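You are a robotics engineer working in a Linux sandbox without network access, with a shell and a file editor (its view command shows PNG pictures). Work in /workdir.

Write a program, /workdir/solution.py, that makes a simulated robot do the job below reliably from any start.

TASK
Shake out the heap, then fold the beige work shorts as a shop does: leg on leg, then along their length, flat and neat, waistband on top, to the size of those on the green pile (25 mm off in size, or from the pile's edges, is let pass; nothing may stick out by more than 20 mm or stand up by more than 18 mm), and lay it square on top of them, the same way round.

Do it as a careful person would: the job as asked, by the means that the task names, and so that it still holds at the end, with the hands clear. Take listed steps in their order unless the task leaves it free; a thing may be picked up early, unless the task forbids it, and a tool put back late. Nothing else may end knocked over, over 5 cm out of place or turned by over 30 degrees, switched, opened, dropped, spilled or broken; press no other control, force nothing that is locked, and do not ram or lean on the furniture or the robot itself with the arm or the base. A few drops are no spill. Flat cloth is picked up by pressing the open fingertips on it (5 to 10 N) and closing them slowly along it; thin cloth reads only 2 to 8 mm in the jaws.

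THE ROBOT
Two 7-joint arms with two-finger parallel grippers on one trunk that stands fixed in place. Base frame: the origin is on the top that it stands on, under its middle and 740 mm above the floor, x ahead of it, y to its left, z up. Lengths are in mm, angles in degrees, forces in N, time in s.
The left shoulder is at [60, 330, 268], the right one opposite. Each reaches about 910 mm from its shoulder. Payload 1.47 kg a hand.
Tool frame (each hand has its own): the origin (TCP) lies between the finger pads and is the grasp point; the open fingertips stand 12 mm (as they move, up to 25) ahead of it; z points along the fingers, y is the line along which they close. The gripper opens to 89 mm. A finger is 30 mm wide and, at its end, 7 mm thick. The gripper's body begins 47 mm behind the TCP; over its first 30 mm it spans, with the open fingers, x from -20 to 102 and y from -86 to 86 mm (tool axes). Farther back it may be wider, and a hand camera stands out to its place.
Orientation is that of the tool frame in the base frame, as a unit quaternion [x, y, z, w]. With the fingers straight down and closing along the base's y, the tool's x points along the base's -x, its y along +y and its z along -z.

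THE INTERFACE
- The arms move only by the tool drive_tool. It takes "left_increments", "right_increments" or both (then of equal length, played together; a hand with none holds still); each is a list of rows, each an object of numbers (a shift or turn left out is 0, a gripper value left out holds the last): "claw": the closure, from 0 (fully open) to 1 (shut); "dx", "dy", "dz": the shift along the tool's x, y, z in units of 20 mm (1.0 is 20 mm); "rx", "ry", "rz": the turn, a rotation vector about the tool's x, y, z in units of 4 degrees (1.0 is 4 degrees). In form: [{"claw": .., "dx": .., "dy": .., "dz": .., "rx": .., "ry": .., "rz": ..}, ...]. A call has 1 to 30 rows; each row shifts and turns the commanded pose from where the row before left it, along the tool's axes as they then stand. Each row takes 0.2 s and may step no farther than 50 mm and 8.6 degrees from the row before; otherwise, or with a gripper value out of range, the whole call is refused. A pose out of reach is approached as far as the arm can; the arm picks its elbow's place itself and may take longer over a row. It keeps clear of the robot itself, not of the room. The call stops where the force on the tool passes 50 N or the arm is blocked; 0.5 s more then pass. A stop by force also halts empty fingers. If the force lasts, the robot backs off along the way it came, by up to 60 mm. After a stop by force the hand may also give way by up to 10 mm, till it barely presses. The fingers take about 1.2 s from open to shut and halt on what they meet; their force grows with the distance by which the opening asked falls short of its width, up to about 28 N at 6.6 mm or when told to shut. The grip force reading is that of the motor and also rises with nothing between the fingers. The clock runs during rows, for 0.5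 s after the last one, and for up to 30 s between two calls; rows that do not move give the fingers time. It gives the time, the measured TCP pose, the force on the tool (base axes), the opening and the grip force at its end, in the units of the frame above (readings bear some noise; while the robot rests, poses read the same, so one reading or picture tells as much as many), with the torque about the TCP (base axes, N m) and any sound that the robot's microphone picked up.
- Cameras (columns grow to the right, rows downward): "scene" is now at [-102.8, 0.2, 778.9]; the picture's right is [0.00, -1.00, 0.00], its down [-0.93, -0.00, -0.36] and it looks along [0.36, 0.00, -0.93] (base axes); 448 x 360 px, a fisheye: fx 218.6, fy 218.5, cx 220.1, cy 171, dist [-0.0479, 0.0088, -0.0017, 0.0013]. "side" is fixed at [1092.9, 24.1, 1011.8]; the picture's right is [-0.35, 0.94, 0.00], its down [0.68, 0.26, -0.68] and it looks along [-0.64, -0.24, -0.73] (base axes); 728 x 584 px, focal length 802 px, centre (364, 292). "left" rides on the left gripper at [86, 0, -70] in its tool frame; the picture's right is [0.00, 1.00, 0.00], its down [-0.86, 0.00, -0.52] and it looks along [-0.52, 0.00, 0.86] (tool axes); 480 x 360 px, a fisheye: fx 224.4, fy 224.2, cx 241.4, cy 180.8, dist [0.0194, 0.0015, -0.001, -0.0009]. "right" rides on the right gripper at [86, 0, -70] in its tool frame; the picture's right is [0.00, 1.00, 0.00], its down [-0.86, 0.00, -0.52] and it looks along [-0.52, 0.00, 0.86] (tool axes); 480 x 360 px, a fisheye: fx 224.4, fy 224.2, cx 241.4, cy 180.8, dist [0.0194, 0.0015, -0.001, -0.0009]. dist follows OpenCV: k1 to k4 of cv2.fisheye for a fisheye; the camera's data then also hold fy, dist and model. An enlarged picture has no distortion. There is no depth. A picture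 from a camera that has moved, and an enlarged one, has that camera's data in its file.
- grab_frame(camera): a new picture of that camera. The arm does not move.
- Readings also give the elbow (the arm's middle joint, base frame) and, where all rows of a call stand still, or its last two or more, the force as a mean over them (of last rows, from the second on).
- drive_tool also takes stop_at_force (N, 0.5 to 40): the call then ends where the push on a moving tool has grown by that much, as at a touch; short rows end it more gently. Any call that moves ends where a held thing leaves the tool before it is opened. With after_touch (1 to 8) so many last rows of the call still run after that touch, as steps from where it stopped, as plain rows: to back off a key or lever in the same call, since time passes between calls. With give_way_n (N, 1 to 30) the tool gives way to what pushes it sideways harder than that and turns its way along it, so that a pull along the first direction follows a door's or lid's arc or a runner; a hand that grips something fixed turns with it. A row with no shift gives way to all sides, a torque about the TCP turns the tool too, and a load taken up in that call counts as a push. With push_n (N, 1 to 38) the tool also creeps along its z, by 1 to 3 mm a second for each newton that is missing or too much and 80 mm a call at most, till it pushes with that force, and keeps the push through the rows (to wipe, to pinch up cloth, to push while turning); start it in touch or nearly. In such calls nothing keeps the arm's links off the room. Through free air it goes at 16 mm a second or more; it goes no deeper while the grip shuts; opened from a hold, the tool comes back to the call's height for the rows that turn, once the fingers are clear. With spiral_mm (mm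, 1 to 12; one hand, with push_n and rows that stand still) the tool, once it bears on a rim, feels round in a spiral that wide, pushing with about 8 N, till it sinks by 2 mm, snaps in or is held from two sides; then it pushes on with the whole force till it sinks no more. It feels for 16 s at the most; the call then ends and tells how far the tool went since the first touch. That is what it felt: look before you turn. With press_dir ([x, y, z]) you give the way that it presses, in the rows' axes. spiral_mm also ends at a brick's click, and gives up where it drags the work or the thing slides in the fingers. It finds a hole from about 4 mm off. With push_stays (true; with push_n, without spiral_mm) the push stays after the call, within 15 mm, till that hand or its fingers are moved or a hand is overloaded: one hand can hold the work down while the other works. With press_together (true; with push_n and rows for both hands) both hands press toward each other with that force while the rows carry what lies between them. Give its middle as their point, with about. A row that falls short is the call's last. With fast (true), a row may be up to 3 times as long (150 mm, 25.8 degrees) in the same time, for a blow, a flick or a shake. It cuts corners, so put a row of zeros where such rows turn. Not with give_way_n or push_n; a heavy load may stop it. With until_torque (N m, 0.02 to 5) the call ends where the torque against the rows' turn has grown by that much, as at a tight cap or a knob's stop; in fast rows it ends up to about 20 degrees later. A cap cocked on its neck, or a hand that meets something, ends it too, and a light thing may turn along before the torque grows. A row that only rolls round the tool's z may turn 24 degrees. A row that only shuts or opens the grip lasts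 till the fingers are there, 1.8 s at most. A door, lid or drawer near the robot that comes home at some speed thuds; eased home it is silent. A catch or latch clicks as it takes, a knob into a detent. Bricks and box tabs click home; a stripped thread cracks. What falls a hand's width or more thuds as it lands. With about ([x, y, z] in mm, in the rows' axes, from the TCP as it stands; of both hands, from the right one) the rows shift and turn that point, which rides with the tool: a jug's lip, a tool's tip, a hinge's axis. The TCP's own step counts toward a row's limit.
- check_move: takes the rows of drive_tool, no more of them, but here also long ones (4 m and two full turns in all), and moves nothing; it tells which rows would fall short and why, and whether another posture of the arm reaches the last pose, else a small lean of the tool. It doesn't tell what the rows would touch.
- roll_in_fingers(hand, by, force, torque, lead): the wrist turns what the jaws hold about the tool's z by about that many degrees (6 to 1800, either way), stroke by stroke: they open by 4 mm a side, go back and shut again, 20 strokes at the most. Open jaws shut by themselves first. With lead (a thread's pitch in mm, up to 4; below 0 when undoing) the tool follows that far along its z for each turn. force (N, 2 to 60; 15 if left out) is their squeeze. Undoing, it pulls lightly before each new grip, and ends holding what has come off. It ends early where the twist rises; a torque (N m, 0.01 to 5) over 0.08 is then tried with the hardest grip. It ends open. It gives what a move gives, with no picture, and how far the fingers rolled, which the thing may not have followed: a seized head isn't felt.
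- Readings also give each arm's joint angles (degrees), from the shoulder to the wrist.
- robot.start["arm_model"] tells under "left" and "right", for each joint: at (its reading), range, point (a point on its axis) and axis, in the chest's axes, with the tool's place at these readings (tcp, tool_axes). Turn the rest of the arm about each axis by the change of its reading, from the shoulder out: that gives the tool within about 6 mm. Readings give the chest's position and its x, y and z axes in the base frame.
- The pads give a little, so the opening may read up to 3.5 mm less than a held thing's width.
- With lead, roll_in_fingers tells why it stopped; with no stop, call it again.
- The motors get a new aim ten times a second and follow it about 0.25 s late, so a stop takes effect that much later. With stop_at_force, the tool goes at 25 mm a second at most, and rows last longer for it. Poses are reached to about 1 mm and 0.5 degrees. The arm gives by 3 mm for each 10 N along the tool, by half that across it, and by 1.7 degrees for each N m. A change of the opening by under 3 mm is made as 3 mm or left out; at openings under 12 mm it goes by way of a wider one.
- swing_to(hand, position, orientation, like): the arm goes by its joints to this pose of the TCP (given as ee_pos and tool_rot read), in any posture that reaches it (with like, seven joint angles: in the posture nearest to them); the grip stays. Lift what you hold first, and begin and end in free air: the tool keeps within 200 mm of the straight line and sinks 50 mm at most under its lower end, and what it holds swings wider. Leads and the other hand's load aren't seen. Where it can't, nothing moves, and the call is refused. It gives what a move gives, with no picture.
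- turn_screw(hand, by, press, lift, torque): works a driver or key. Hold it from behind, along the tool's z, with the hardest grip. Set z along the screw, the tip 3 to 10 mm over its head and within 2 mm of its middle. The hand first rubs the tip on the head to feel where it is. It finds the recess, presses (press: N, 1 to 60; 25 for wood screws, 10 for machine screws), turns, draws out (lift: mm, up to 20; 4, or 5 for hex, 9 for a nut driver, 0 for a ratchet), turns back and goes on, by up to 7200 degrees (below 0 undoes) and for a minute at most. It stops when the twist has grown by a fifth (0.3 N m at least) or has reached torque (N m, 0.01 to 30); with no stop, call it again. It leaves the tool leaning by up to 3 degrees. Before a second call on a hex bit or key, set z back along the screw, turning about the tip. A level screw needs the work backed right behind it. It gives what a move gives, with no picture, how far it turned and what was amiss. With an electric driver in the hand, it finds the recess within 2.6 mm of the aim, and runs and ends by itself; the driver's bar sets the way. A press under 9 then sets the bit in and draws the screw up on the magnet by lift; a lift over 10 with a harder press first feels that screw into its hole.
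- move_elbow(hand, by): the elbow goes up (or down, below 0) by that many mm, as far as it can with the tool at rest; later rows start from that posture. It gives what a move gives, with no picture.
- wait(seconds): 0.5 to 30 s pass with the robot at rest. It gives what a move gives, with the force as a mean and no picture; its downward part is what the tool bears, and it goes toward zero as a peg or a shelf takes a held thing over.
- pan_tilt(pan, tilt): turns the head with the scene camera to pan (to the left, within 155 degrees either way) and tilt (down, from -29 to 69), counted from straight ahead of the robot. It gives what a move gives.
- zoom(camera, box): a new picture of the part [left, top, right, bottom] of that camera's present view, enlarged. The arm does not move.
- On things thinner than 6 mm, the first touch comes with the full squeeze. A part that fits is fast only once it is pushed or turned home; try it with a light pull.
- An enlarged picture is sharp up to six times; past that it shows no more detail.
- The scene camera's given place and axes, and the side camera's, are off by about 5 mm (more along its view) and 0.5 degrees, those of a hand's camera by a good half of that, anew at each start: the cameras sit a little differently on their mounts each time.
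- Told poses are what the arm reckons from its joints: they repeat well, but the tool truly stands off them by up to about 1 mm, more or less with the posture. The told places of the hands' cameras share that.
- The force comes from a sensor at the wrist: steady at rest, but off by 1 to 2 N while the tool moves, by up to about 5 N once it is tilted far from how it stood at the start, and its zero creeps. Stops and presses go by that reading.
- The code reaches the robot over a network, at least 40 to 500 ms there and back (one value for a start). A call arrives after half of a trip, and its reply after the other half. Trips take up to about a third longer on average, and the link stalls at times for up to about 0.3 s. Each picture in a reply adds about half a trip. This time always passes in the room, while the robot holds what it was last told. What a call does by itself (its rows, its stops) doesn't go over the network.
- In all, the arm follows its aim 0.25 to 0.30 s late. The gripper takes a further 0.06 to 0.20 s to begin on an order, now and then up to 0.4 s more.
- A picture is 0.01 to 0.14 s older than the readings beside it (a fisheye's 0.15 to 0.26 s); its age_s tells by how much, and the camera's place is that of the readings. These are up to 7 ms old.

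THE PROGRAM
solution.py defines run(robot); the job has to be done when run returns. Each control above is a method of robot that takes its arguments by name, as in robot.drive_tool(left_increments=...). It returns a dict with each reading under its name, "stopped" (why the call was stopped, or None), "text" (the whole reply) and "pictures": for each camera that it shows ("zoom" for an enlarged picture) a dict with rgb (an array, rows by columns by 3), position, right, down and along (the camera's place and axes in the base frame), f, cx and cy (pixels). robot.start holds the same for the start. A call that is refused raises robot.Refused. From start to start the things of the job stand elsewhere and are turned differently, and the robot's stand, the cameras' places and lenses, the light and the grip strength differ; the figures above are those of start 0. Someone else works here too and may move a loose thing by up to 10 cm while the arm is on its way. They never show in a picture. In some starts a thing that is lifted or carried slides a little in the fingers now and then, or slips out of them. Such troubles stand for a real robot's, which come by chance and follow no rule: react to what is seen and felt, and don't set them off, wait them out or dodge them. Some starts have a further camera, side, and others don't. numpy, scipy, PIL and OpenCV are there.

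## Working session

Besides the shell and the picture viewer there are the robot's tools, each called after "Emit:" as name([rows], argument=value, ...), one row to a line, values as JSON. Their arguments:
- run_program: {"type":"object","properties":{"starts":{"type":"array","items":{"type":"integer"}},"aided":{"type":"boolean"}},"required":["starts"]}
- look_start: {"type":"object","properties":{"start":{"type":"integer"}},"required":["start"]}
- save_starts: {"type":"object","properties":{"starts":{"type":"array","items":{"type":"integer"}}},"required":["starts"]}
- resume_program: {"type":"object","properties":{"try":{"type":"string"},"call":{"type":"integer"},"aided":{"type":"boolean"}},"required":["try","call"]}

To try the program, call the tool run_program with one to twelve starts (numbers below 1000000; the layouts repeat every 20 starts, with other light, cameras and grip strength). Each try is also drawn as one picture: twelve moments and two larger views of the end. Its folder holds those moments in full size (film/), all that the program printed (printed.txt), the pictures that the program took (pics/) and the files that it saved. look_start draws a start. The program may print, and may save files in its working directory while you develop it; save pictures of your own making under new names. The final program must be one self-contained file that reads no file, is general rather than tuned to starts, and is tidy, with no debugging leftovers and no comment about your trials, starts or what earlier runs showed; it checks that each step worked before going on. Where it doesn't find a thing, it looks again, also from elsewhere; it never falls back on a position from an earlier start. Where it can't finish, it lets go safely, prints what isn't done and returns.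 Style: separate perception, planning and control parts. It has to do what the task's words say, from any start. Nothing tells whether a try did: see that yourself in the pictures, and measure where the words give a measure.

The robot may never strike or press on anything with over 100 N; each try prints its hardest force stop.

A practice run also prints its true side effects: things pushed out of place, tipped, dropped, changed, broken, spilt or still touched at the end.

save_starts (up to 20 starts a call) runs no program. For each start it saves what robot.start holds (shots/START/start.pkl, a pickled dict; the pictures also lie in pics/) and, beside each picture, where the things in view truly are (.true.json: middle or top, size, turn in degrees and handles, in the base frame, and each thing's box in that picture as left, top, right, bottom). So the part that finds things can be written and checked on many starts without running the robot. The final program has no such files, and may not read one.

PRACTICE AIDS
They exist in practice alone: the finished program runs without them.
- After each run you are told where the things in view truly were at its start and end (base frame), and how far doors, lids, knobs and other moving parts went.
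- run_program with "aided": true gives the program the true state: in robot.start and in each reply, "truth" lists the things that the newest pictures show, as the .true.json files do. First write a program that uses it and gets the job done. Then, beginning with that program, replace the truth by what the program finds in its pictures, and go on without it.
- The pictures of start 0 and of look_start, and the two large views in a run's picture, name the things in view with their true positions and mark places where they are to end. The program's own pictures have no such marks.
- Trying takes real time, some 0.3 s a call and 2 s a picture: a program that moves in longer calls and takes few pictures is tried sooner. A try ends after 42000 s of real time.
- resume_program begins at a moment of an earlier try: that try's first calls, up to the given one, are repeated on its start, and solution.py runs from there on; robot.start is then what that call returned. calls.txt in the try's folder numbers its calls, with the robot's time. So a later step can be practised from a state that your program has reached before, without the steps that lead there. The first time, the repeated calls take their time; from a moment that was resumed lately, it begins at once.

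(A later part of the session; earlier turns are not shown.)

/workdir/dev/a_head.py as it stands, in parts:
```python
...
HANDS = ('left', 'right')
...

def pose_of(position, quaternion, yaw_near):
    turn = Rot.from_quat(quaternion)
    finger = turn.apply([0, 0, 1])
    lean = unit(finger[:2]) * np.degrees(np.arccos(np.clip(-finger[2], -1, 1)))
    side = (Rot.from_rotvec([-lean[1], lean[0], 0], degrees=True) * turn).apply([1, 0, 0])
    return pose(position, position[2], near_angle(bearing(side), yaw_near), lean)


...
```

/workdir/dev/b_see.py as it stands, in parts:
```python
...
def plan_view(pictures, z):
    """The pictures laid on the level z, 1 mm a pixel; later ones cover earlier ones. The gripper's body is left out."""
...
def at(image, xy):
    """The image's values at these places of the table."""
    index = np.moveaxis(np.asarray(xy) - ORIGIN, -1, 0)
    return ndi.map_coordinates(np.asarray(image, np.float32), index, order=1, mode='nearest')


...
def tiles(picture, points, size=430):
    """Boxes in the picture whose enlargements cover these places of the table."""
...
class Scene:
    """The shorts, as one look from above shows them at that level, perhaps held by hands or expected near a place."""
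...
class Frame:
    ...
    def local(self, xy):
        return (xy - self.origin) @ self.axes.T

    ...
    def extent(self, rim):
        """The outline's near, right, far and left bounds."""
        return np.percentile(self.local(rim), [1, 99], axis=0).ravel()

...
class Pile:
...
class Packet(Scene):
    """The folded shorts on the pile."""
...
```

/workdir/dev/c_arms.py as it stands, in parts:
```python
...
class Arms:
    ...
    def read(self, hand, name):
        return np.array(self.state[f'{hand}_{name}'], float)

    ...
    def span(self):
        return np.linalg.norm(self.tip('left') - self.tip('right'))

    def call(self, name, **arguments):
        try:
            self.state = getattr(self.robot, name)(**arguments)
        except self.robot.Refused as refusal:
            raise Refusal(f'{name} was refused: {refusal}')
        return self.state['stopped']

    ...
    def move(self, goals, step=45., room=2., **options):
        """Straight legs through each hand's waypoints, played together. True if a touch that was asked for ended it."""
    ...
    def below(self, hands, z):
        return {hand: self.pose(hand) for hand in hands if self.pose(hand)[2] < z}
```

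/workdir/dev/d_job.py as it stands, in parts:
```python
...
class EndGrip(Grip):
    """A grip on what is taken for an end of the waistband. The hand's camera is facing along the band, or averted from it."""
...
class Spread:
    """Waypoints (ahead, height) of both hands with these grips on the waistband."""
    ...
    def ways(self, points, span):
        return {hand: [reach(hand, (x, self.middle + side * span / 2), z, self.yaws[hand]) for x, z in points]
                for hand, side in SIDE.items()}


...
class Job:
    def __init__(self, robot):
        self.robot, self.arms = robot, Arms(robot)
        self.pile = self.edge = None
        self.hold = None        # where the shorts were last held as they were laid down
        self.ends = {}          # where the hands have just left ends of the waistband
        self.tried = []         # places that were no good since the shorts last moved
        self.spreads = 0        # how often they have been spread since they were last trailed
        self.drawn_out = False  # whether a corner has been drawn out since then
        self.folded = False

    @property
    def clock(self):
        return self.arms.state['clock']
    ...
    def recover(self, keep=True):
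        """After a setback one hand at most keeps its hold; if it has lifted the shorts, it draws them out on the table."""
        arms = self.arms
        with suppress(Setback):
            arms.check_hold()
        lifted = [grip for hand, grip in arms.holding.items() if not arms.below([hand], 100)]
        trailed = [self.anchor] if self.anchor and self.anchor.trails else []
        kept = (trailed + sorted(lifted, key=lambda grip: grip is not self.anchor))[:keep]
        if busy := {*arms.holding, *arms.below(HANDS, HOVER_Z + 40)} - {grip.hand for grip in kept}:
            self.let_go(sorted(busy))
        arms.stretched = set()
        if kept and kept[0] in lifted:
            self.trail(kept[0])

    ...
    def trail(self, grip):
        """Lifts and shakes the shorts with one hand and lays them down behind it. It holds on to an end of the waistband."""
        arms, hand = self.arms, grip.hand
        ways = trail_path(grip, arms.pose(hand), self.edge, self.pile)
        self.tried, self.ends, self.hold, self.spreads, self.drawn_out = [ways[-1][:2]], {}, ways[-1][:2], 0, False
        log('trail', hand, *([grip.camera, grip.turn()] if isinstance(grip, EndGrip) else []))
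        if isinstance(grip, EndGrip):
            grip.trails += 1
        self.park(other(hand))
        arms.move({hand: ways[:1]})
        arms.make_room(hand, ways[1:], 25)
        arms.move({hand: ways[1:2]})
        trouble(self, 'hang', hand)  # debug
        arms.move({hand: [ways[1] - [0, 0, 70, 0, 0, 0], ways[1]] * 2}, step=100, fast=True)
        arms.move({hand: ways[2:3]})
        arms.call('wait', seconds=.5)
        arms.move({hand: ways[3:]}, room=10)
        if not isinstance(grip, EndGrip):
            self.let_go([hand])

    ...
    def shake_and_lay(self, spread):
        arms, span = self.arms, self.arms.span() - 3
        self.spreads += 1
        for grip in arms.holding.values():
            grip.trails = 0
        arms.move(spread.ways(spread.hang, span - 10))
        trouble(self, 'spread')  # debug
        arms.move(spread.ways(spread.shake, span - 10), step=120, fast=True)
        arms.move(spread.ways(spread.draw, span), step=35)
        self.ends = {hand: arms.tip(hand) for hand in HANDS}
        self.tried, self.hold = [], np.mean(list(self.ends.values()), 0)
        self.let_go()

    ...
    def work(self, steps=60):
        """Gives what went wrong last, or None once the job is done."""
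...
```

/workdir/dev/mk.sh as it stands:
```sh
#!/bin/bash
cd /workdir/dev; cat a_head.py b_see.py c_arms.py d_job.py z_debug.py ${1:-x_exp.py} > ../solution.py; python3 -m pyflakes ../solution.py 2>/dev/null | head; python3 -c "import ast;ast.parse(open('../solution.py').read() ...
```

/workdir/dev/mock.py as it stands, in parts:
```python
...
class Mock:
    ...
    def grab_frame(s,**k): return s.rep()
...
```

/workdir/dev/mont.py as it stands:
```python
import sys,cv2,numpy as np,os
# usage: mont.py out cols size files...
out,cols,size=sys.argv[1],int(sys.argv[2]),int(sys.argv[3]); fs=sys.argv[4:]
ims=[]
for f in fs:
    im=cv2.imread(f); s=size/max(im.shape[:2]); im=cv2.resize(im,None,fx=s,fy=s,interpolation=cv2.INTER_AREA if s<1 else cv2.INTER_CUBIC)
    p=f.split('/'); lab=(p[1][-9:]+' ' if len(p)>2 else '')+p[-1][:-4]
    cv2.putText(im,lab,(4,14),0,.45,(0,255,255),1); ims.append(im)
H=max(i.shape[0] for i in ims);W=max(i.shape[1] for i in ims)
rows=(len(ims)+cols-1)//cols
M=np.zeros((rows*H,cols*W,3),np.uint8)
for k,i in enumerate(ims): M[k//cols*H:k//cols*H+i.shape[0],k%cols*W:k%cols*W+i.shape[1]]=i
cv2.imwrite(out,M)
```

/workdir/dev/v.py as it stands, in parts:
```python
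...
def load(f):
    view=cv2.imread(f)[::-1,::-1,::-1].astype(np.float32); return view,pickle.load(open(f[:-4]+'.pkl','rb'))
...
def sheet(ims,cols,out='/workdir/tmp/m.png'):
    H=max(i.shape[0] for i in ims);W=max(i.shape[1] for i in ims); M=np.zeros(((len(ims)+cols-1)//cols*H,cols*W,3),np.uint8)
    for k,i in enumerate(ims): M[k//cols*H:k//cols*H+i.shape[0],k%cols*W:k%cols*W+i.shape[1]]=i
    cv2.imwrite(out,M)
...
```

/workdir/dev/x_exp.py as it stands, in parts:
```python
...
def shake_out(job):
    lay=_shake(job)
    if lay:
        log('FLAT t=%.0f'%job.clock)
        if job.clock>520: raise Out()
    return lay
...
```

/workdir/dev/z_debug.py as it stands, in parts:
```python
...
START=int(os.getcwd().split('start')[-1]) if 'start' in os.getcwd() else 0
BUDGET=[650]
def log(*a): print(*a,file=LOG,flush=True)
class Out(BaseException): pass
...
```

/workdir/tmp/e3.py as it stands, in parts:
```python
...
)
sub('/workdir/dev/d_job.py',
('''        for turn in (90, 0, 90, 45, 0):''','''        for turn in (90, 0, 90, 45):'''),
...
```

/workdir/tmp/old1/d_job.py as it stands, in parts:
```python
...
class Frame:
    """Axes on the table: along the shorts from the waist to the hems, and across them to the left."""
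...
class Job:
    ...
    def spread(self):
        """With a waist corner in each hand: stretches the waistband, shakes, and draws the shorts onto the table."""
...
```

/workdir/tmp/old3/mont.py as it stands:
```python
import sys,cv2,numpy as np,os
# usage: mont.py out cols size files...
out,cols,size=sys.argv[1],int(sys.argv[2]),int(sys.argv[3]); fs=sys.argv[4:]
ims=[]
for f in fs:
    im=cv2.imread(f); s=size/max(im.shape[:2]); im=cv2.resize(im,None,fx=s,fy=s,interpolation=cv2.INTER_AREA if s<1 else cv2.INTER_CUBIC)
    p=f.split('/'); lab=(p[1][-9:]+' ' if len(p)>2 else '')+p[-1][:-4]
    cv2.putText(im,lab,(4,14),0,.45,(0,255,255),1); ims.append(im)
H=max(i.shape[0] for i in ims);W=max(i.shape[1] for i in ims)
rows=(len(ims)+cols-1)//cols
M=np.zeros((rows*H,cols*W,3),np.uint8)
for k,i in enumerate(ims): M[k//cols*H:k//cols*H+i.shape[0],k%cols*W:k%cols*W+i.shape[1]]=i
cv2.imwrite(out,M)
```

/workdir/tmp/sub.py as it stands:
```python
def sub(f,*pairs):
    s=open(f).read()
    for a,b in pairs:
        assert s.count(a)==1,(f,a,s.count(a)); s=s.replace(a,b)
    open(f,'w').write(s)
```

View /workdir/runs/054_start148/film.png

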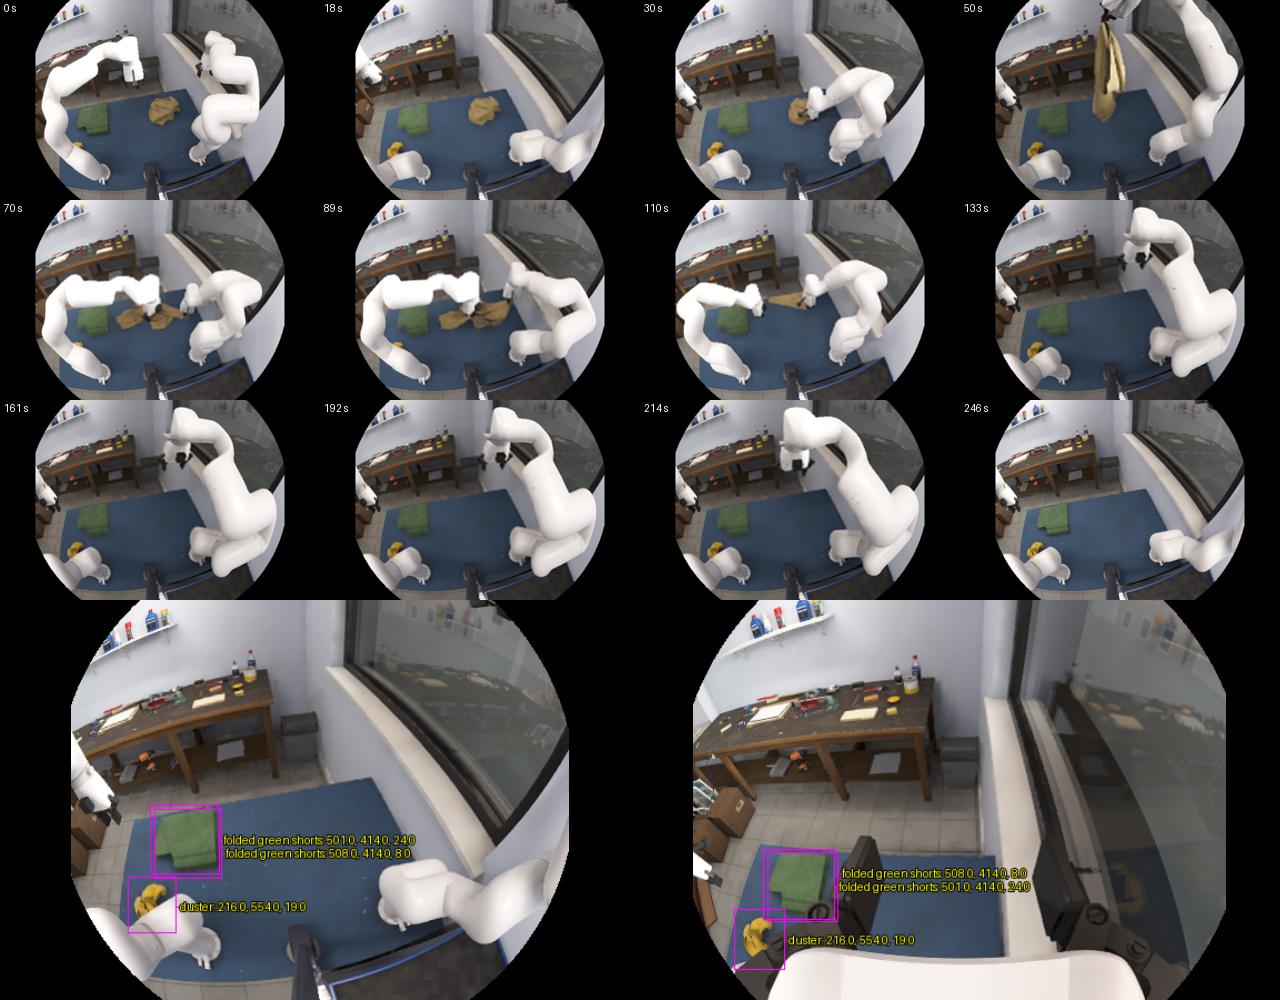

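```bash
cd /workdir; cp solution.py bak/solution054.py; cat runs/054_start148/calls.txt | awk '{printf "%s:%s:%s ", $1,$2,substr($4,1,5)}'; ls runs/054_start148/pics | grep png | tr '\n' ' '; ls runs/054_start148/film
```

```text
1:3.1:swing 2:6.6:swing 3:7.7:drive 4:7.8:grab_ 5:9.4:zoom 6:11.1:zoom 7:11.3:zoom 8:11.5:zoom 9:11.7:zoom 10:11.9:zoom 11:12.1:zoom 12:12.4:zoom 13:12.6:zoom 14:12.8:zoom 15:14.6:swing 16:16.6:swing 17:18.4:drive 18:18.6:grab_ 19:19.0:zoom 20:20.8:swing 21:23.9:swing 22:25.1:drive 23:25.3:grab_ 24:25.5:zoom 25:28.4:drive 26:30.0:drive 27:38.7:drive 28:39.6:drive 29:41.0:drive 30:42.2:drive 31:44.8:drive 32:48.4:drive 33:50.1:drive 34:52.0:drive 35:53.1:wait 36:58.0:drive 37:61.4:swing 38:63.1:drive 39:63.2:grab_ 40:64.8:zoom 41:65.0:zoom 42:66.6:zoom 43:66.8:zoom 44:67.0:zoom 45:67.2:zoom 46:67.4:zoom 47:67.6:zoom 48:69.8:swing 49:71.1:drive 50:71.2:grab_ 51:71.4:zoom 52:74.3:drive 53:75.8:drive 54:84.0:drive 55:84.9:drive 56:86.3:drive 57:87.8:drive 58:89.5:drive 59:92.1:drive 60:94.0:swing 61:99.9:drive 62:101.0:drive 63:102.8:drive 64:109.7:drive 65:111.3:drive 66:112.8:drive 67:113.8:drive 68:117.1:swing 69:120.5:swing 70:122.0:drive 71:122.1:grab_ 72:125.6:swing 73:126.4:drive 74:126.6:grab_ 75:130.0:swing 76:130.8:drive 77:130.9:grab_ 78:134.5:swing 79:136.8:swing 80:137.7:drive 81:137.8:grab_ 82:140.9:swing 83:141.8:drive 84:142.0:grab_ 85:145.2:swing 86:146.1:drive 87:146.4:grab_ 88:149.9:swing 89:152.2:swing 90:153.1:drive 91:153.2:grab_ 92:156.3:swing 93:157.2:drive 94:157.3:grab_ 95:160.6:swing 96:161.5:drive 97:161.7:grab_ 98:165.2:swing 99:167.5:swing 100:168.4:drive 101:168.6:grab_ 102:171.7:swing 103:172.6:drive 104:172.7:grab_ 105:176.2:swing 106:177.1:drive 107:177.2:grab_ 108:180.8:swing 109:183.1:swing 110:184.0:drive 111:184.1:grab_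 112:187.3:swing 113:188.1:drive 114:188.2:grab_ 115:191.7:swing 116:192.6:drive 117:192.7:grab_ 118:196.2:swing 119:198.5:swing 120:199.3:drive 121:199.5:grab_ 122:202.8:swing 123:203.7:drive 124:203.8:grab_ 125:207.1:swing 126:208.0:drive 127:208.1:grab_ 128:211.8:swing 129:214.1:swing 130:215.0:drive 131:215.1:grab_ 132:218.3:swing 133:219.2:drive 134:219.3:grab_ 135:222.6:swing 136:223.4:drive 137:223.6:grab_ 138:227.1:swing 139:229.4:swing 140:230.3:drive 141:230.4:grab_ 142:233.7:swing 143:234.6:drive 144:234.7:grab_ 145:238.2:swing 146:239.1:drive 147:239.2:grab_ 148:242.8:swing 149:246.1:swing 000_left.png 000_right.png 000_scene.png 000_side.png 005_right.png 006_zoom.png 007_zoom.png 008_zoom.png 009_zoom.png 010_zoom.png 012_zoom.png 013_zoom.png 014_zoom.png 015_zoom.png 016_zoom.png 021_left.png 022_zoom.png 027_right.png 028_zoom.png 049_left.png 050_zoom.png 051_zoom.png 052_zoom.png 053_zoom.png 054_zoom.png 055_zoom.png 056_zoom.png 057_zoom.png 061_left.png 062_zoom.png 088_right.png 092_right.png 095_right.png 102_right.png 106_right.png 109_right.png 116_right.png 119_right.png 123_right.png 129_right.png 133_right.png 136_right.png 143_right.png 146_right.png 150_right.png 156_right.png 160_right.png 163_right.png 170_right.png 173_right.png 176_right.png 183_right.png 186_right.png 189_right.png 00_0s.png
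01_18s.png
02_30s.png
03_50s.png
04_70s.png
05_89s.png
06_110s.png
07_133s.png
08_161s.png
09_192s.png
10_214s.png
11_246s.png
```

```bash
cd /workdir; R=runs/054_start148; python3 dev/mont.py tmp/m.png 3 620 $R/film/06_110s.png $R/pics/005_right.png $R/pics/049_left.png $R/pics/088_right.png $R/pics/021_left.png $R/film/05_89s.png
cat > tmp/pl.py <<'E'
import sys,json; __name__='x'
exec(open('/workdir/dev/v.py').read()); log=lambda *a:None
def pic(f):
    p=json.load(open(f[:-4]+'.json')); p={a:(np.array(v) if isinstance(v,list) else v) for a,v in p.items()}; p['rgb']=cv2.imread(f)[...,::-1].copy(); return p
E
python3 - <<'E'
exec(open('/workdir/tmp/pl.py').read())
for d in sorted(glob.glob('runs/054_*')):
    F=sorted(glob.glob(d+'/pics/*.png')); F=[f for f in F if '/000_' not in f]
    w=pic(F[0]); sc=Scene([w]); n=len(list(tiles(w,sc.points))); sc2=Scene([w]+[pic(f) for f in F[1:1+n]])
    print(d,sc.edge,sc2.edge)
E
```

```text
runs/054_start140 674.0 674.0
runs/054_start141 573.0 573.0
runs/054_start143 577.0 577.0
runs/054_start146 677.0 677.0
runs/054_start148 673.0 673.0
runs/054_start149 576.0 576.0
runs/054_start152 573.0 574.0
runs/054_start154 621.0 621.0
runs/054_start156 680.0 680.0
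runs/054_start157 582.0 582.0
runs/054_start158 581.0 581.0
runs/054_start159 574.0 573.0
```

View /workdir/tmp/m.png

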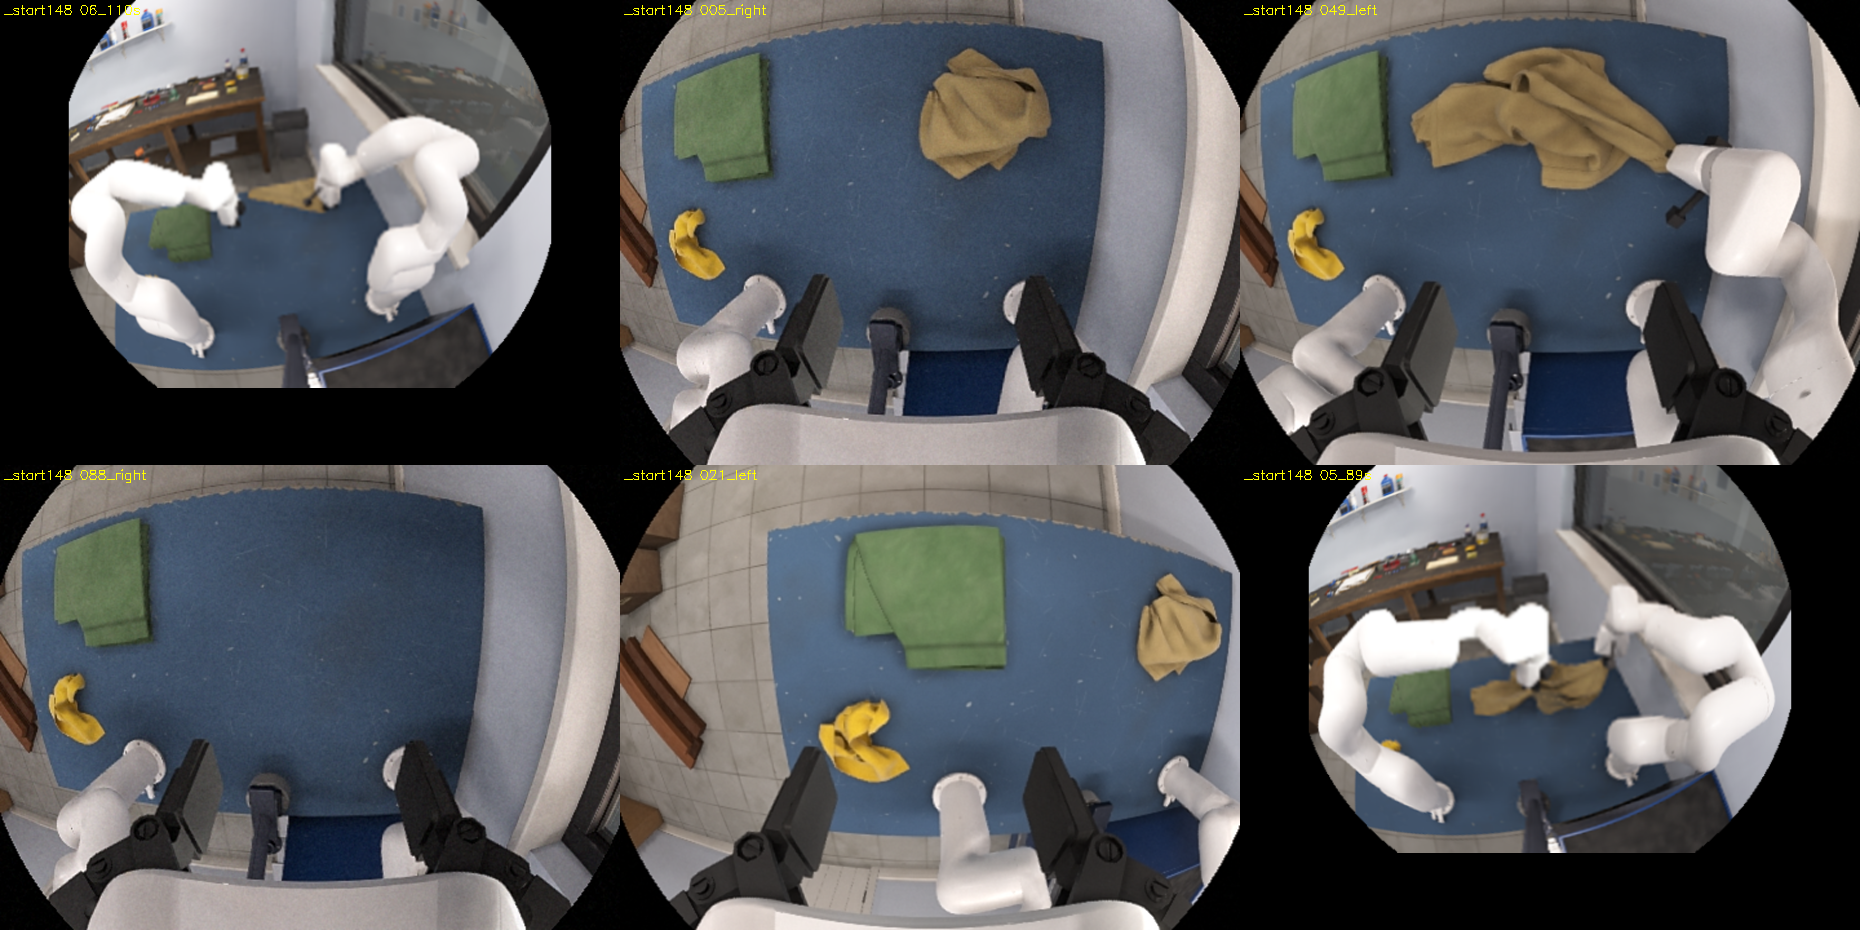

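```bash
cd /workdir; cat > tmp/fin.py <<'E'
import sys; A=sys.argv[1:]
exec(open('/workdir/tmp/pl.py').read())
import os
np.set_printoptions(precision=0,suppress=True)
def looks(d):
    F=sorted([f for f in glob.glob(d+'/pics/*.png') if '/000_' not in f],key=lambda f:int(os.path.basename(f).split('_')[0])); G=[]
    for f in F:
        if 'zoom' in f: G[-1].append(f)
        else: G.append([f])
    return G
def zof(g): return json.load(open(g[0][:-4]+'.json'))['position'][2]
ims=[]
for d in A:
    G=[g for g in looks(d) if 'left' in g[0] and zof(g)>500 and json.load(open(g[0][:-4]+'.json'))['position'][1]>250]
    pile=Pile([pic(f) for f in G[0]])
    try: P=Packet(pile,[pic(f) for f in G[-1]])
    except Setback: continue
    e=P.extent-pile.extent; print(d[-3:],'err',e,'size',P.extent[2:]-P.extent[:2],'pile',pile.extent[2:]-pile.extent[:2])
    s=1.3; F=pile.frame; xy=F.origin+np.stack(np.meshgrid(np.arange(320,-50,-1/s),np.arange(340,-40,-1/s),indexing='ij'),-1)@F.axes
    im=np.dstack([at(P.view[...,k],xy) for k in (2,1,0)]).astype(np.uint8).copy()
    for l in F.local(pile.rim)[::3]: cv2.circle(im,(int((340-l[1])*s),int((320-l[0])*s)),1,(0,0,255),-1)
    cv2.putText(im,d[-3:],(5,18),0,.6,(0,255,255),2); ims.append(im)
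sheet(ims,4)
E
python3 tmp/fin.py $(ls -d runs/054_* | grep -v 148)
```

```text
140 err [  1. -11.  -0. -16.] size [277. 302.] pile [278. 307.]
141 err [  0.  -3.   7. -19.] size [283. 290.] pile [277. 306.]
143 err [14. 16.  4. -3.] size [262. 281.] pile [272. 300.]
146 err [ -9.  -7.  -1. -10.] size [281. 299.] pile [273. 301.]
149 err [  3. -10.   7.  -8.] size [280. 308.] pile [277. 306.]
152 err [-3.  2.  2. -6.] size [279. 294.] pile [274. 302.]
154 err [ 4. -2.  8. -6.] size [283. 304.] pile [279. 308.]
156 err [-11.  -3.  -2.   0.] size [284. 307.] pile [275. 304.]
157 err [-13.  -4.   8.  -4.] size [296. 303.] pile [275. 303.]
158 err [-0. -6.  4. -2.] size [279. 307.] pile [275. 303.]
159 err [10.  1.  2. -4.] size [266. 298.] pile [275. 303.]
```

View /workdir/tmp/m.png

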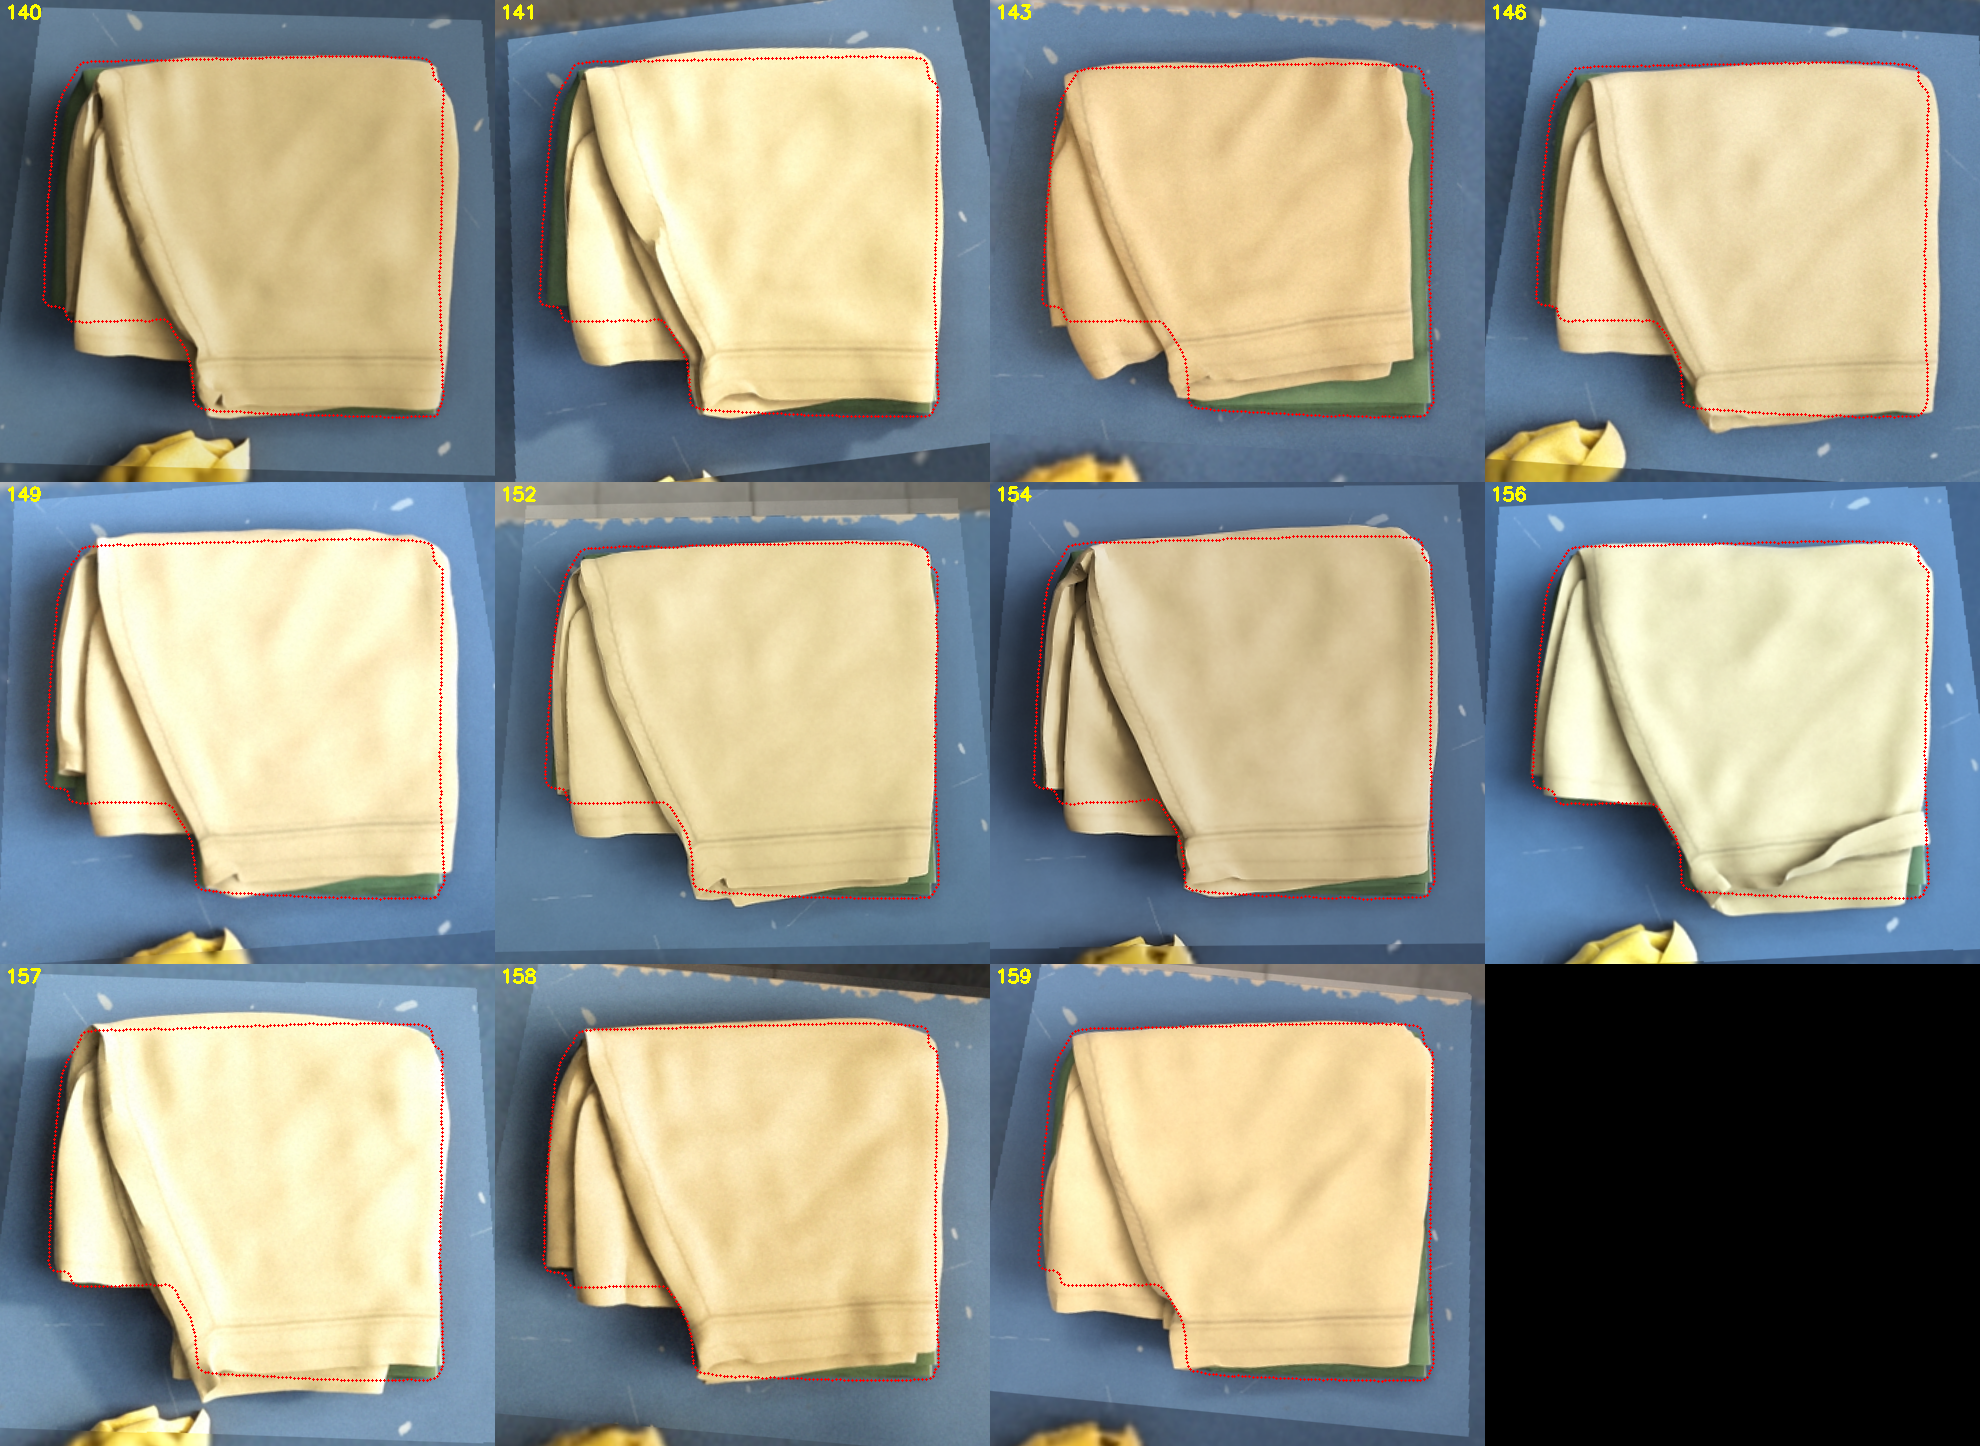

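```bash
cd /workdir; cat > tmp/seq.py <<'E'
import sys; A=sys.argv[1:]
exec(open('/workdir/tmp/fin.py').read().split('ims=[]')[0])
ims=[]
for d in A:
    for g in looks(d):
        if zof(g)<500 or len(g)<2: continue
        w=pic(g[0]); Z=[p for p in map(pic,g[1:]) if p['f']<1200]
        left=w['position'][1]>250; v=plan_view([w]+Z,40 if left else 10)
        y0=(int(w['position'][1])+500-330) if w['position'][1]>0 else 30
        im=v[80:700,y0:y0+(660 if w['position'][1]>0 else 820)][::-1,::-1,::-1].astype(np.uint8); im=cv2.resize(im,None,fx=.55,fy=.55,interpolation=cv2.INTER_AREA)
        cv2.putText(im,d[-3:]+' '+os.path.basename(g[0])[:5],(5,18),0,.6,(0,255,255),2); ims.append(im)
sheet(ims,4)
E
python3 tmp/seq.py runs/054_start156 runs/054_start159
```

```text
(no output)
```

View /workdir/tmp/m.png

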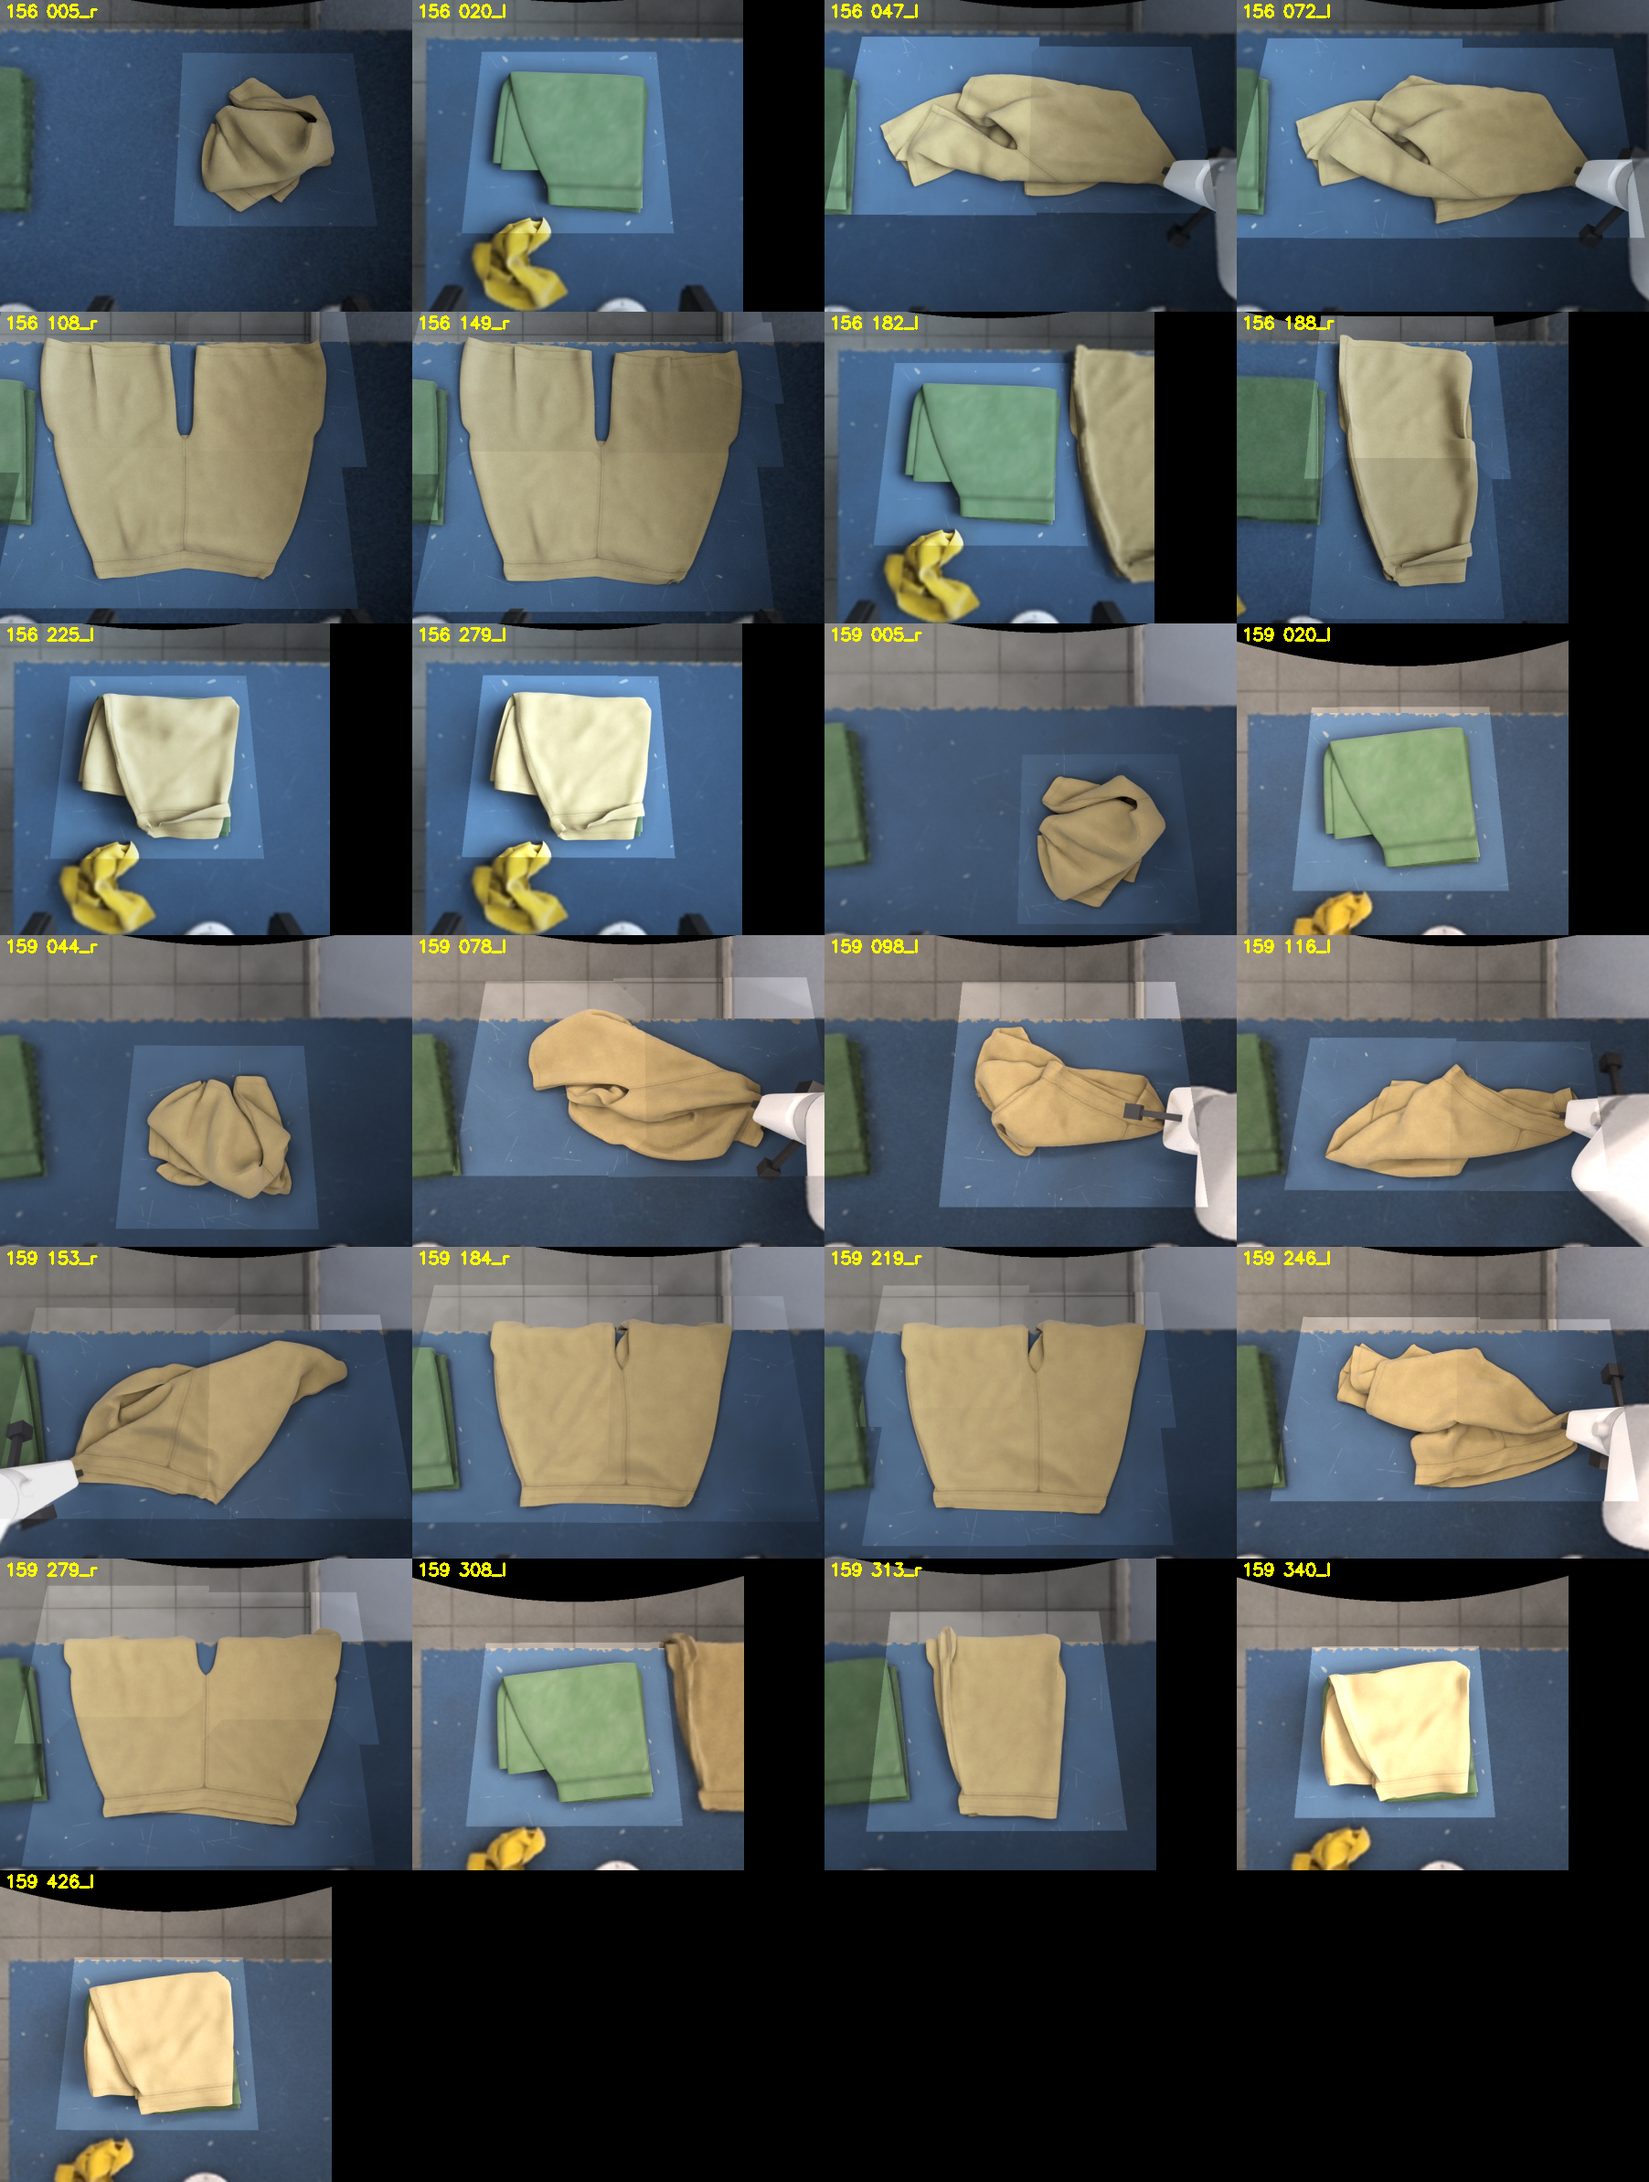

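```bash
cd /workdir; python3 - <<'E'
import sys; sys.path.insert(0,'tmp')
from sub import sub
sub('dev/d_job.py',
("""        lifted = [grip for hand, grip in arms.holding.items() if not arms.below([hand], 100)]
""","""        lifted = [grip for hand, grip in arms.holding.items() if self.over_edge or not arms.below([hand], 100)]
"""),
("""        kept = (trailed + sorted(lifted, key=lambda grip: grip is not self.anchor))[:keep]
""","""        kept = (trailed + sorted(lifted, key=lambda grip: grip is not self.anchor))[:keep or self.over_edge]
"""),
("""        self.folded = False

    @property
    def clock""","""        self.over_edge = False  # whether they would slide off the table if they were let go
        self.folded = False

    @property
    def clock"""),
("""        arms.move(spread.ways(spread.draw, span), step=35)
""","""        self.over_edge = True
        arms.move(spread.ways(spread.draw, span), step=35)
        self.over_edge = False
"""),
("""        arms.move({hand: ways[:1]})
        arms.make_room""","""        arms.move({hand: ways[:1]}, room=-np.inf if self.over_edge else 2)
        self.over_edge = False
        arms.make_room"""))
E
cat > dev/x_r.py <<'E'
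import glob,json
def vary(): pass
def trouble(*a,**k): pass
def pic(f):
    p=json.load(open(f[:-4]+'.json')); p={a:(np.array(v) if isinstance(v,list) else v) for a,v in p.items()}; p['rgb']=cv2.imread(f)[...,::-1].copy(); return p
def resume(robot):
    job=Job(robot); i=pickle.load(open('/workdir/tmp/pile%d.pkl'%START,'rb'))
    p=job.pile=Pile.__new__(Pile); p.frame=Frame(*i['frame']); p.rim=p.points=i['pile']; p.extent=p.frame.extent(p.rim); job.edge=i['edge']
    return job,job.arms,p.frame
def held(hand,camera,trails):
    g=EndGrip.__new__(EndGrip); g.hand,g.camera,g.trails=hand,camera,trails; return g
_shake=Job.shake_out
def shake_out(job):
    if _shake(job): log('FLAT t=%.0f'%job.clock); raise Out()
Job.shake_out=shake_out
def _run(robot):
    job,a,F=resume(robot); G=[held('right','facing',0),held('left','averted',0)]
    a.holding={g.hand:g for g in G}; BUDGET[0]=job.clock+150
    a.call('wait',seconds=.5); span=a.span()+10; log('span',span)
    for h in HANDS: robot.grab_frame(camera=h)
    sp=Spread(job.edge,job.pile,G); job.over_edge=True
    try:
        for p in sp.draw[:2]+[(job.edge-20,84),(job.edge-100,76)]+sp.draw[2:]:
            a.move(sp.ways([p],span),step=35); robot.grab_frame(camera='side')
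    except Setback as e:
        log('SETBACK',e); robot.grab_frame(camera='side'); job.recover(); job.work()
E
cat > tmp/mkpile.py <<'E'
import sys; A=sys.argv[1:]
exec(open('/workdir/tmp/fin.py').read().split('ims=[]')[0])
for d in A:
    L=looks(d); G=[g for g in L if 'left' in g[0] and zof(g)>500 and json.load(open(g[0][:-4]+'.json'))['position'][1]>250]
    p=Pile([pic(f) for f in G[0]]); sc=Scene([pic(L[0][0])])
    pickle.dump(dict(frame=(p.frame.origin,p.frame.angle),pile=p.rim,edge=sc.edge),open('/workdir/tmp/pile%s.pkl'%d.split('start')[-1],'wb'))
E
python3 tmp/mkpile.py runs/054_*; mkdir -p keep; for d in runs/054_*; do mkdir -p keep/$(basename $d); cp -r $d/pics keep/$(basename $d)/; done; du -sh keep; dev/mk.sh x_r.py
```

```text
254M	keep
```

Emit:
resume_program(try="054_start148", call=63, aided=true)

```text
start 148: the program ran to its end; ended at 291 s after 109 calls; force stops 0; side effects: none; picture: runs/055_start148/film.png
truly, at the start (base frame, mm): beige work shorts middle [472.0, -211.0, 30.0], its own corners (two of the hem, then the upper outer ends) [[521.0, -218.0, 1.0], [515.0, -107.0, 1.0], [398.0, -87.0, 4.0], [376.0, -229.0, 3.0]], the middle of its top edge [447.0, -130.0, 1.0], 19% lying open
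truly, at the end (base frame, mm): beige work shorts middle [345.0, 55.0, 18.0], its own corners (two of the hem, then the upper outer ends) [[527.0, -163.0, 4.0], [351.0, 216.0, 21.0], [323.0, 97.0, 6.0], [310.0, -131.0, 3.0]], the middle of its top edge [314.0, 39.0, 1.0], 36% lying open; duster middle [216.0, 554.0, 19.0], its own corners [[298.0, 500.0, 4.0], [230.0, 561.0, 1.0], [246.0, 602.0, 25.0], [134.0, 445.0, 2.0]], 28% lying open; folded green shorts middle [501.0, 414.0, 24.0], turned 93.0 degrees; folded green shorts middle [508.0, 414.0, 8.0], turned 91.0 degrees
```

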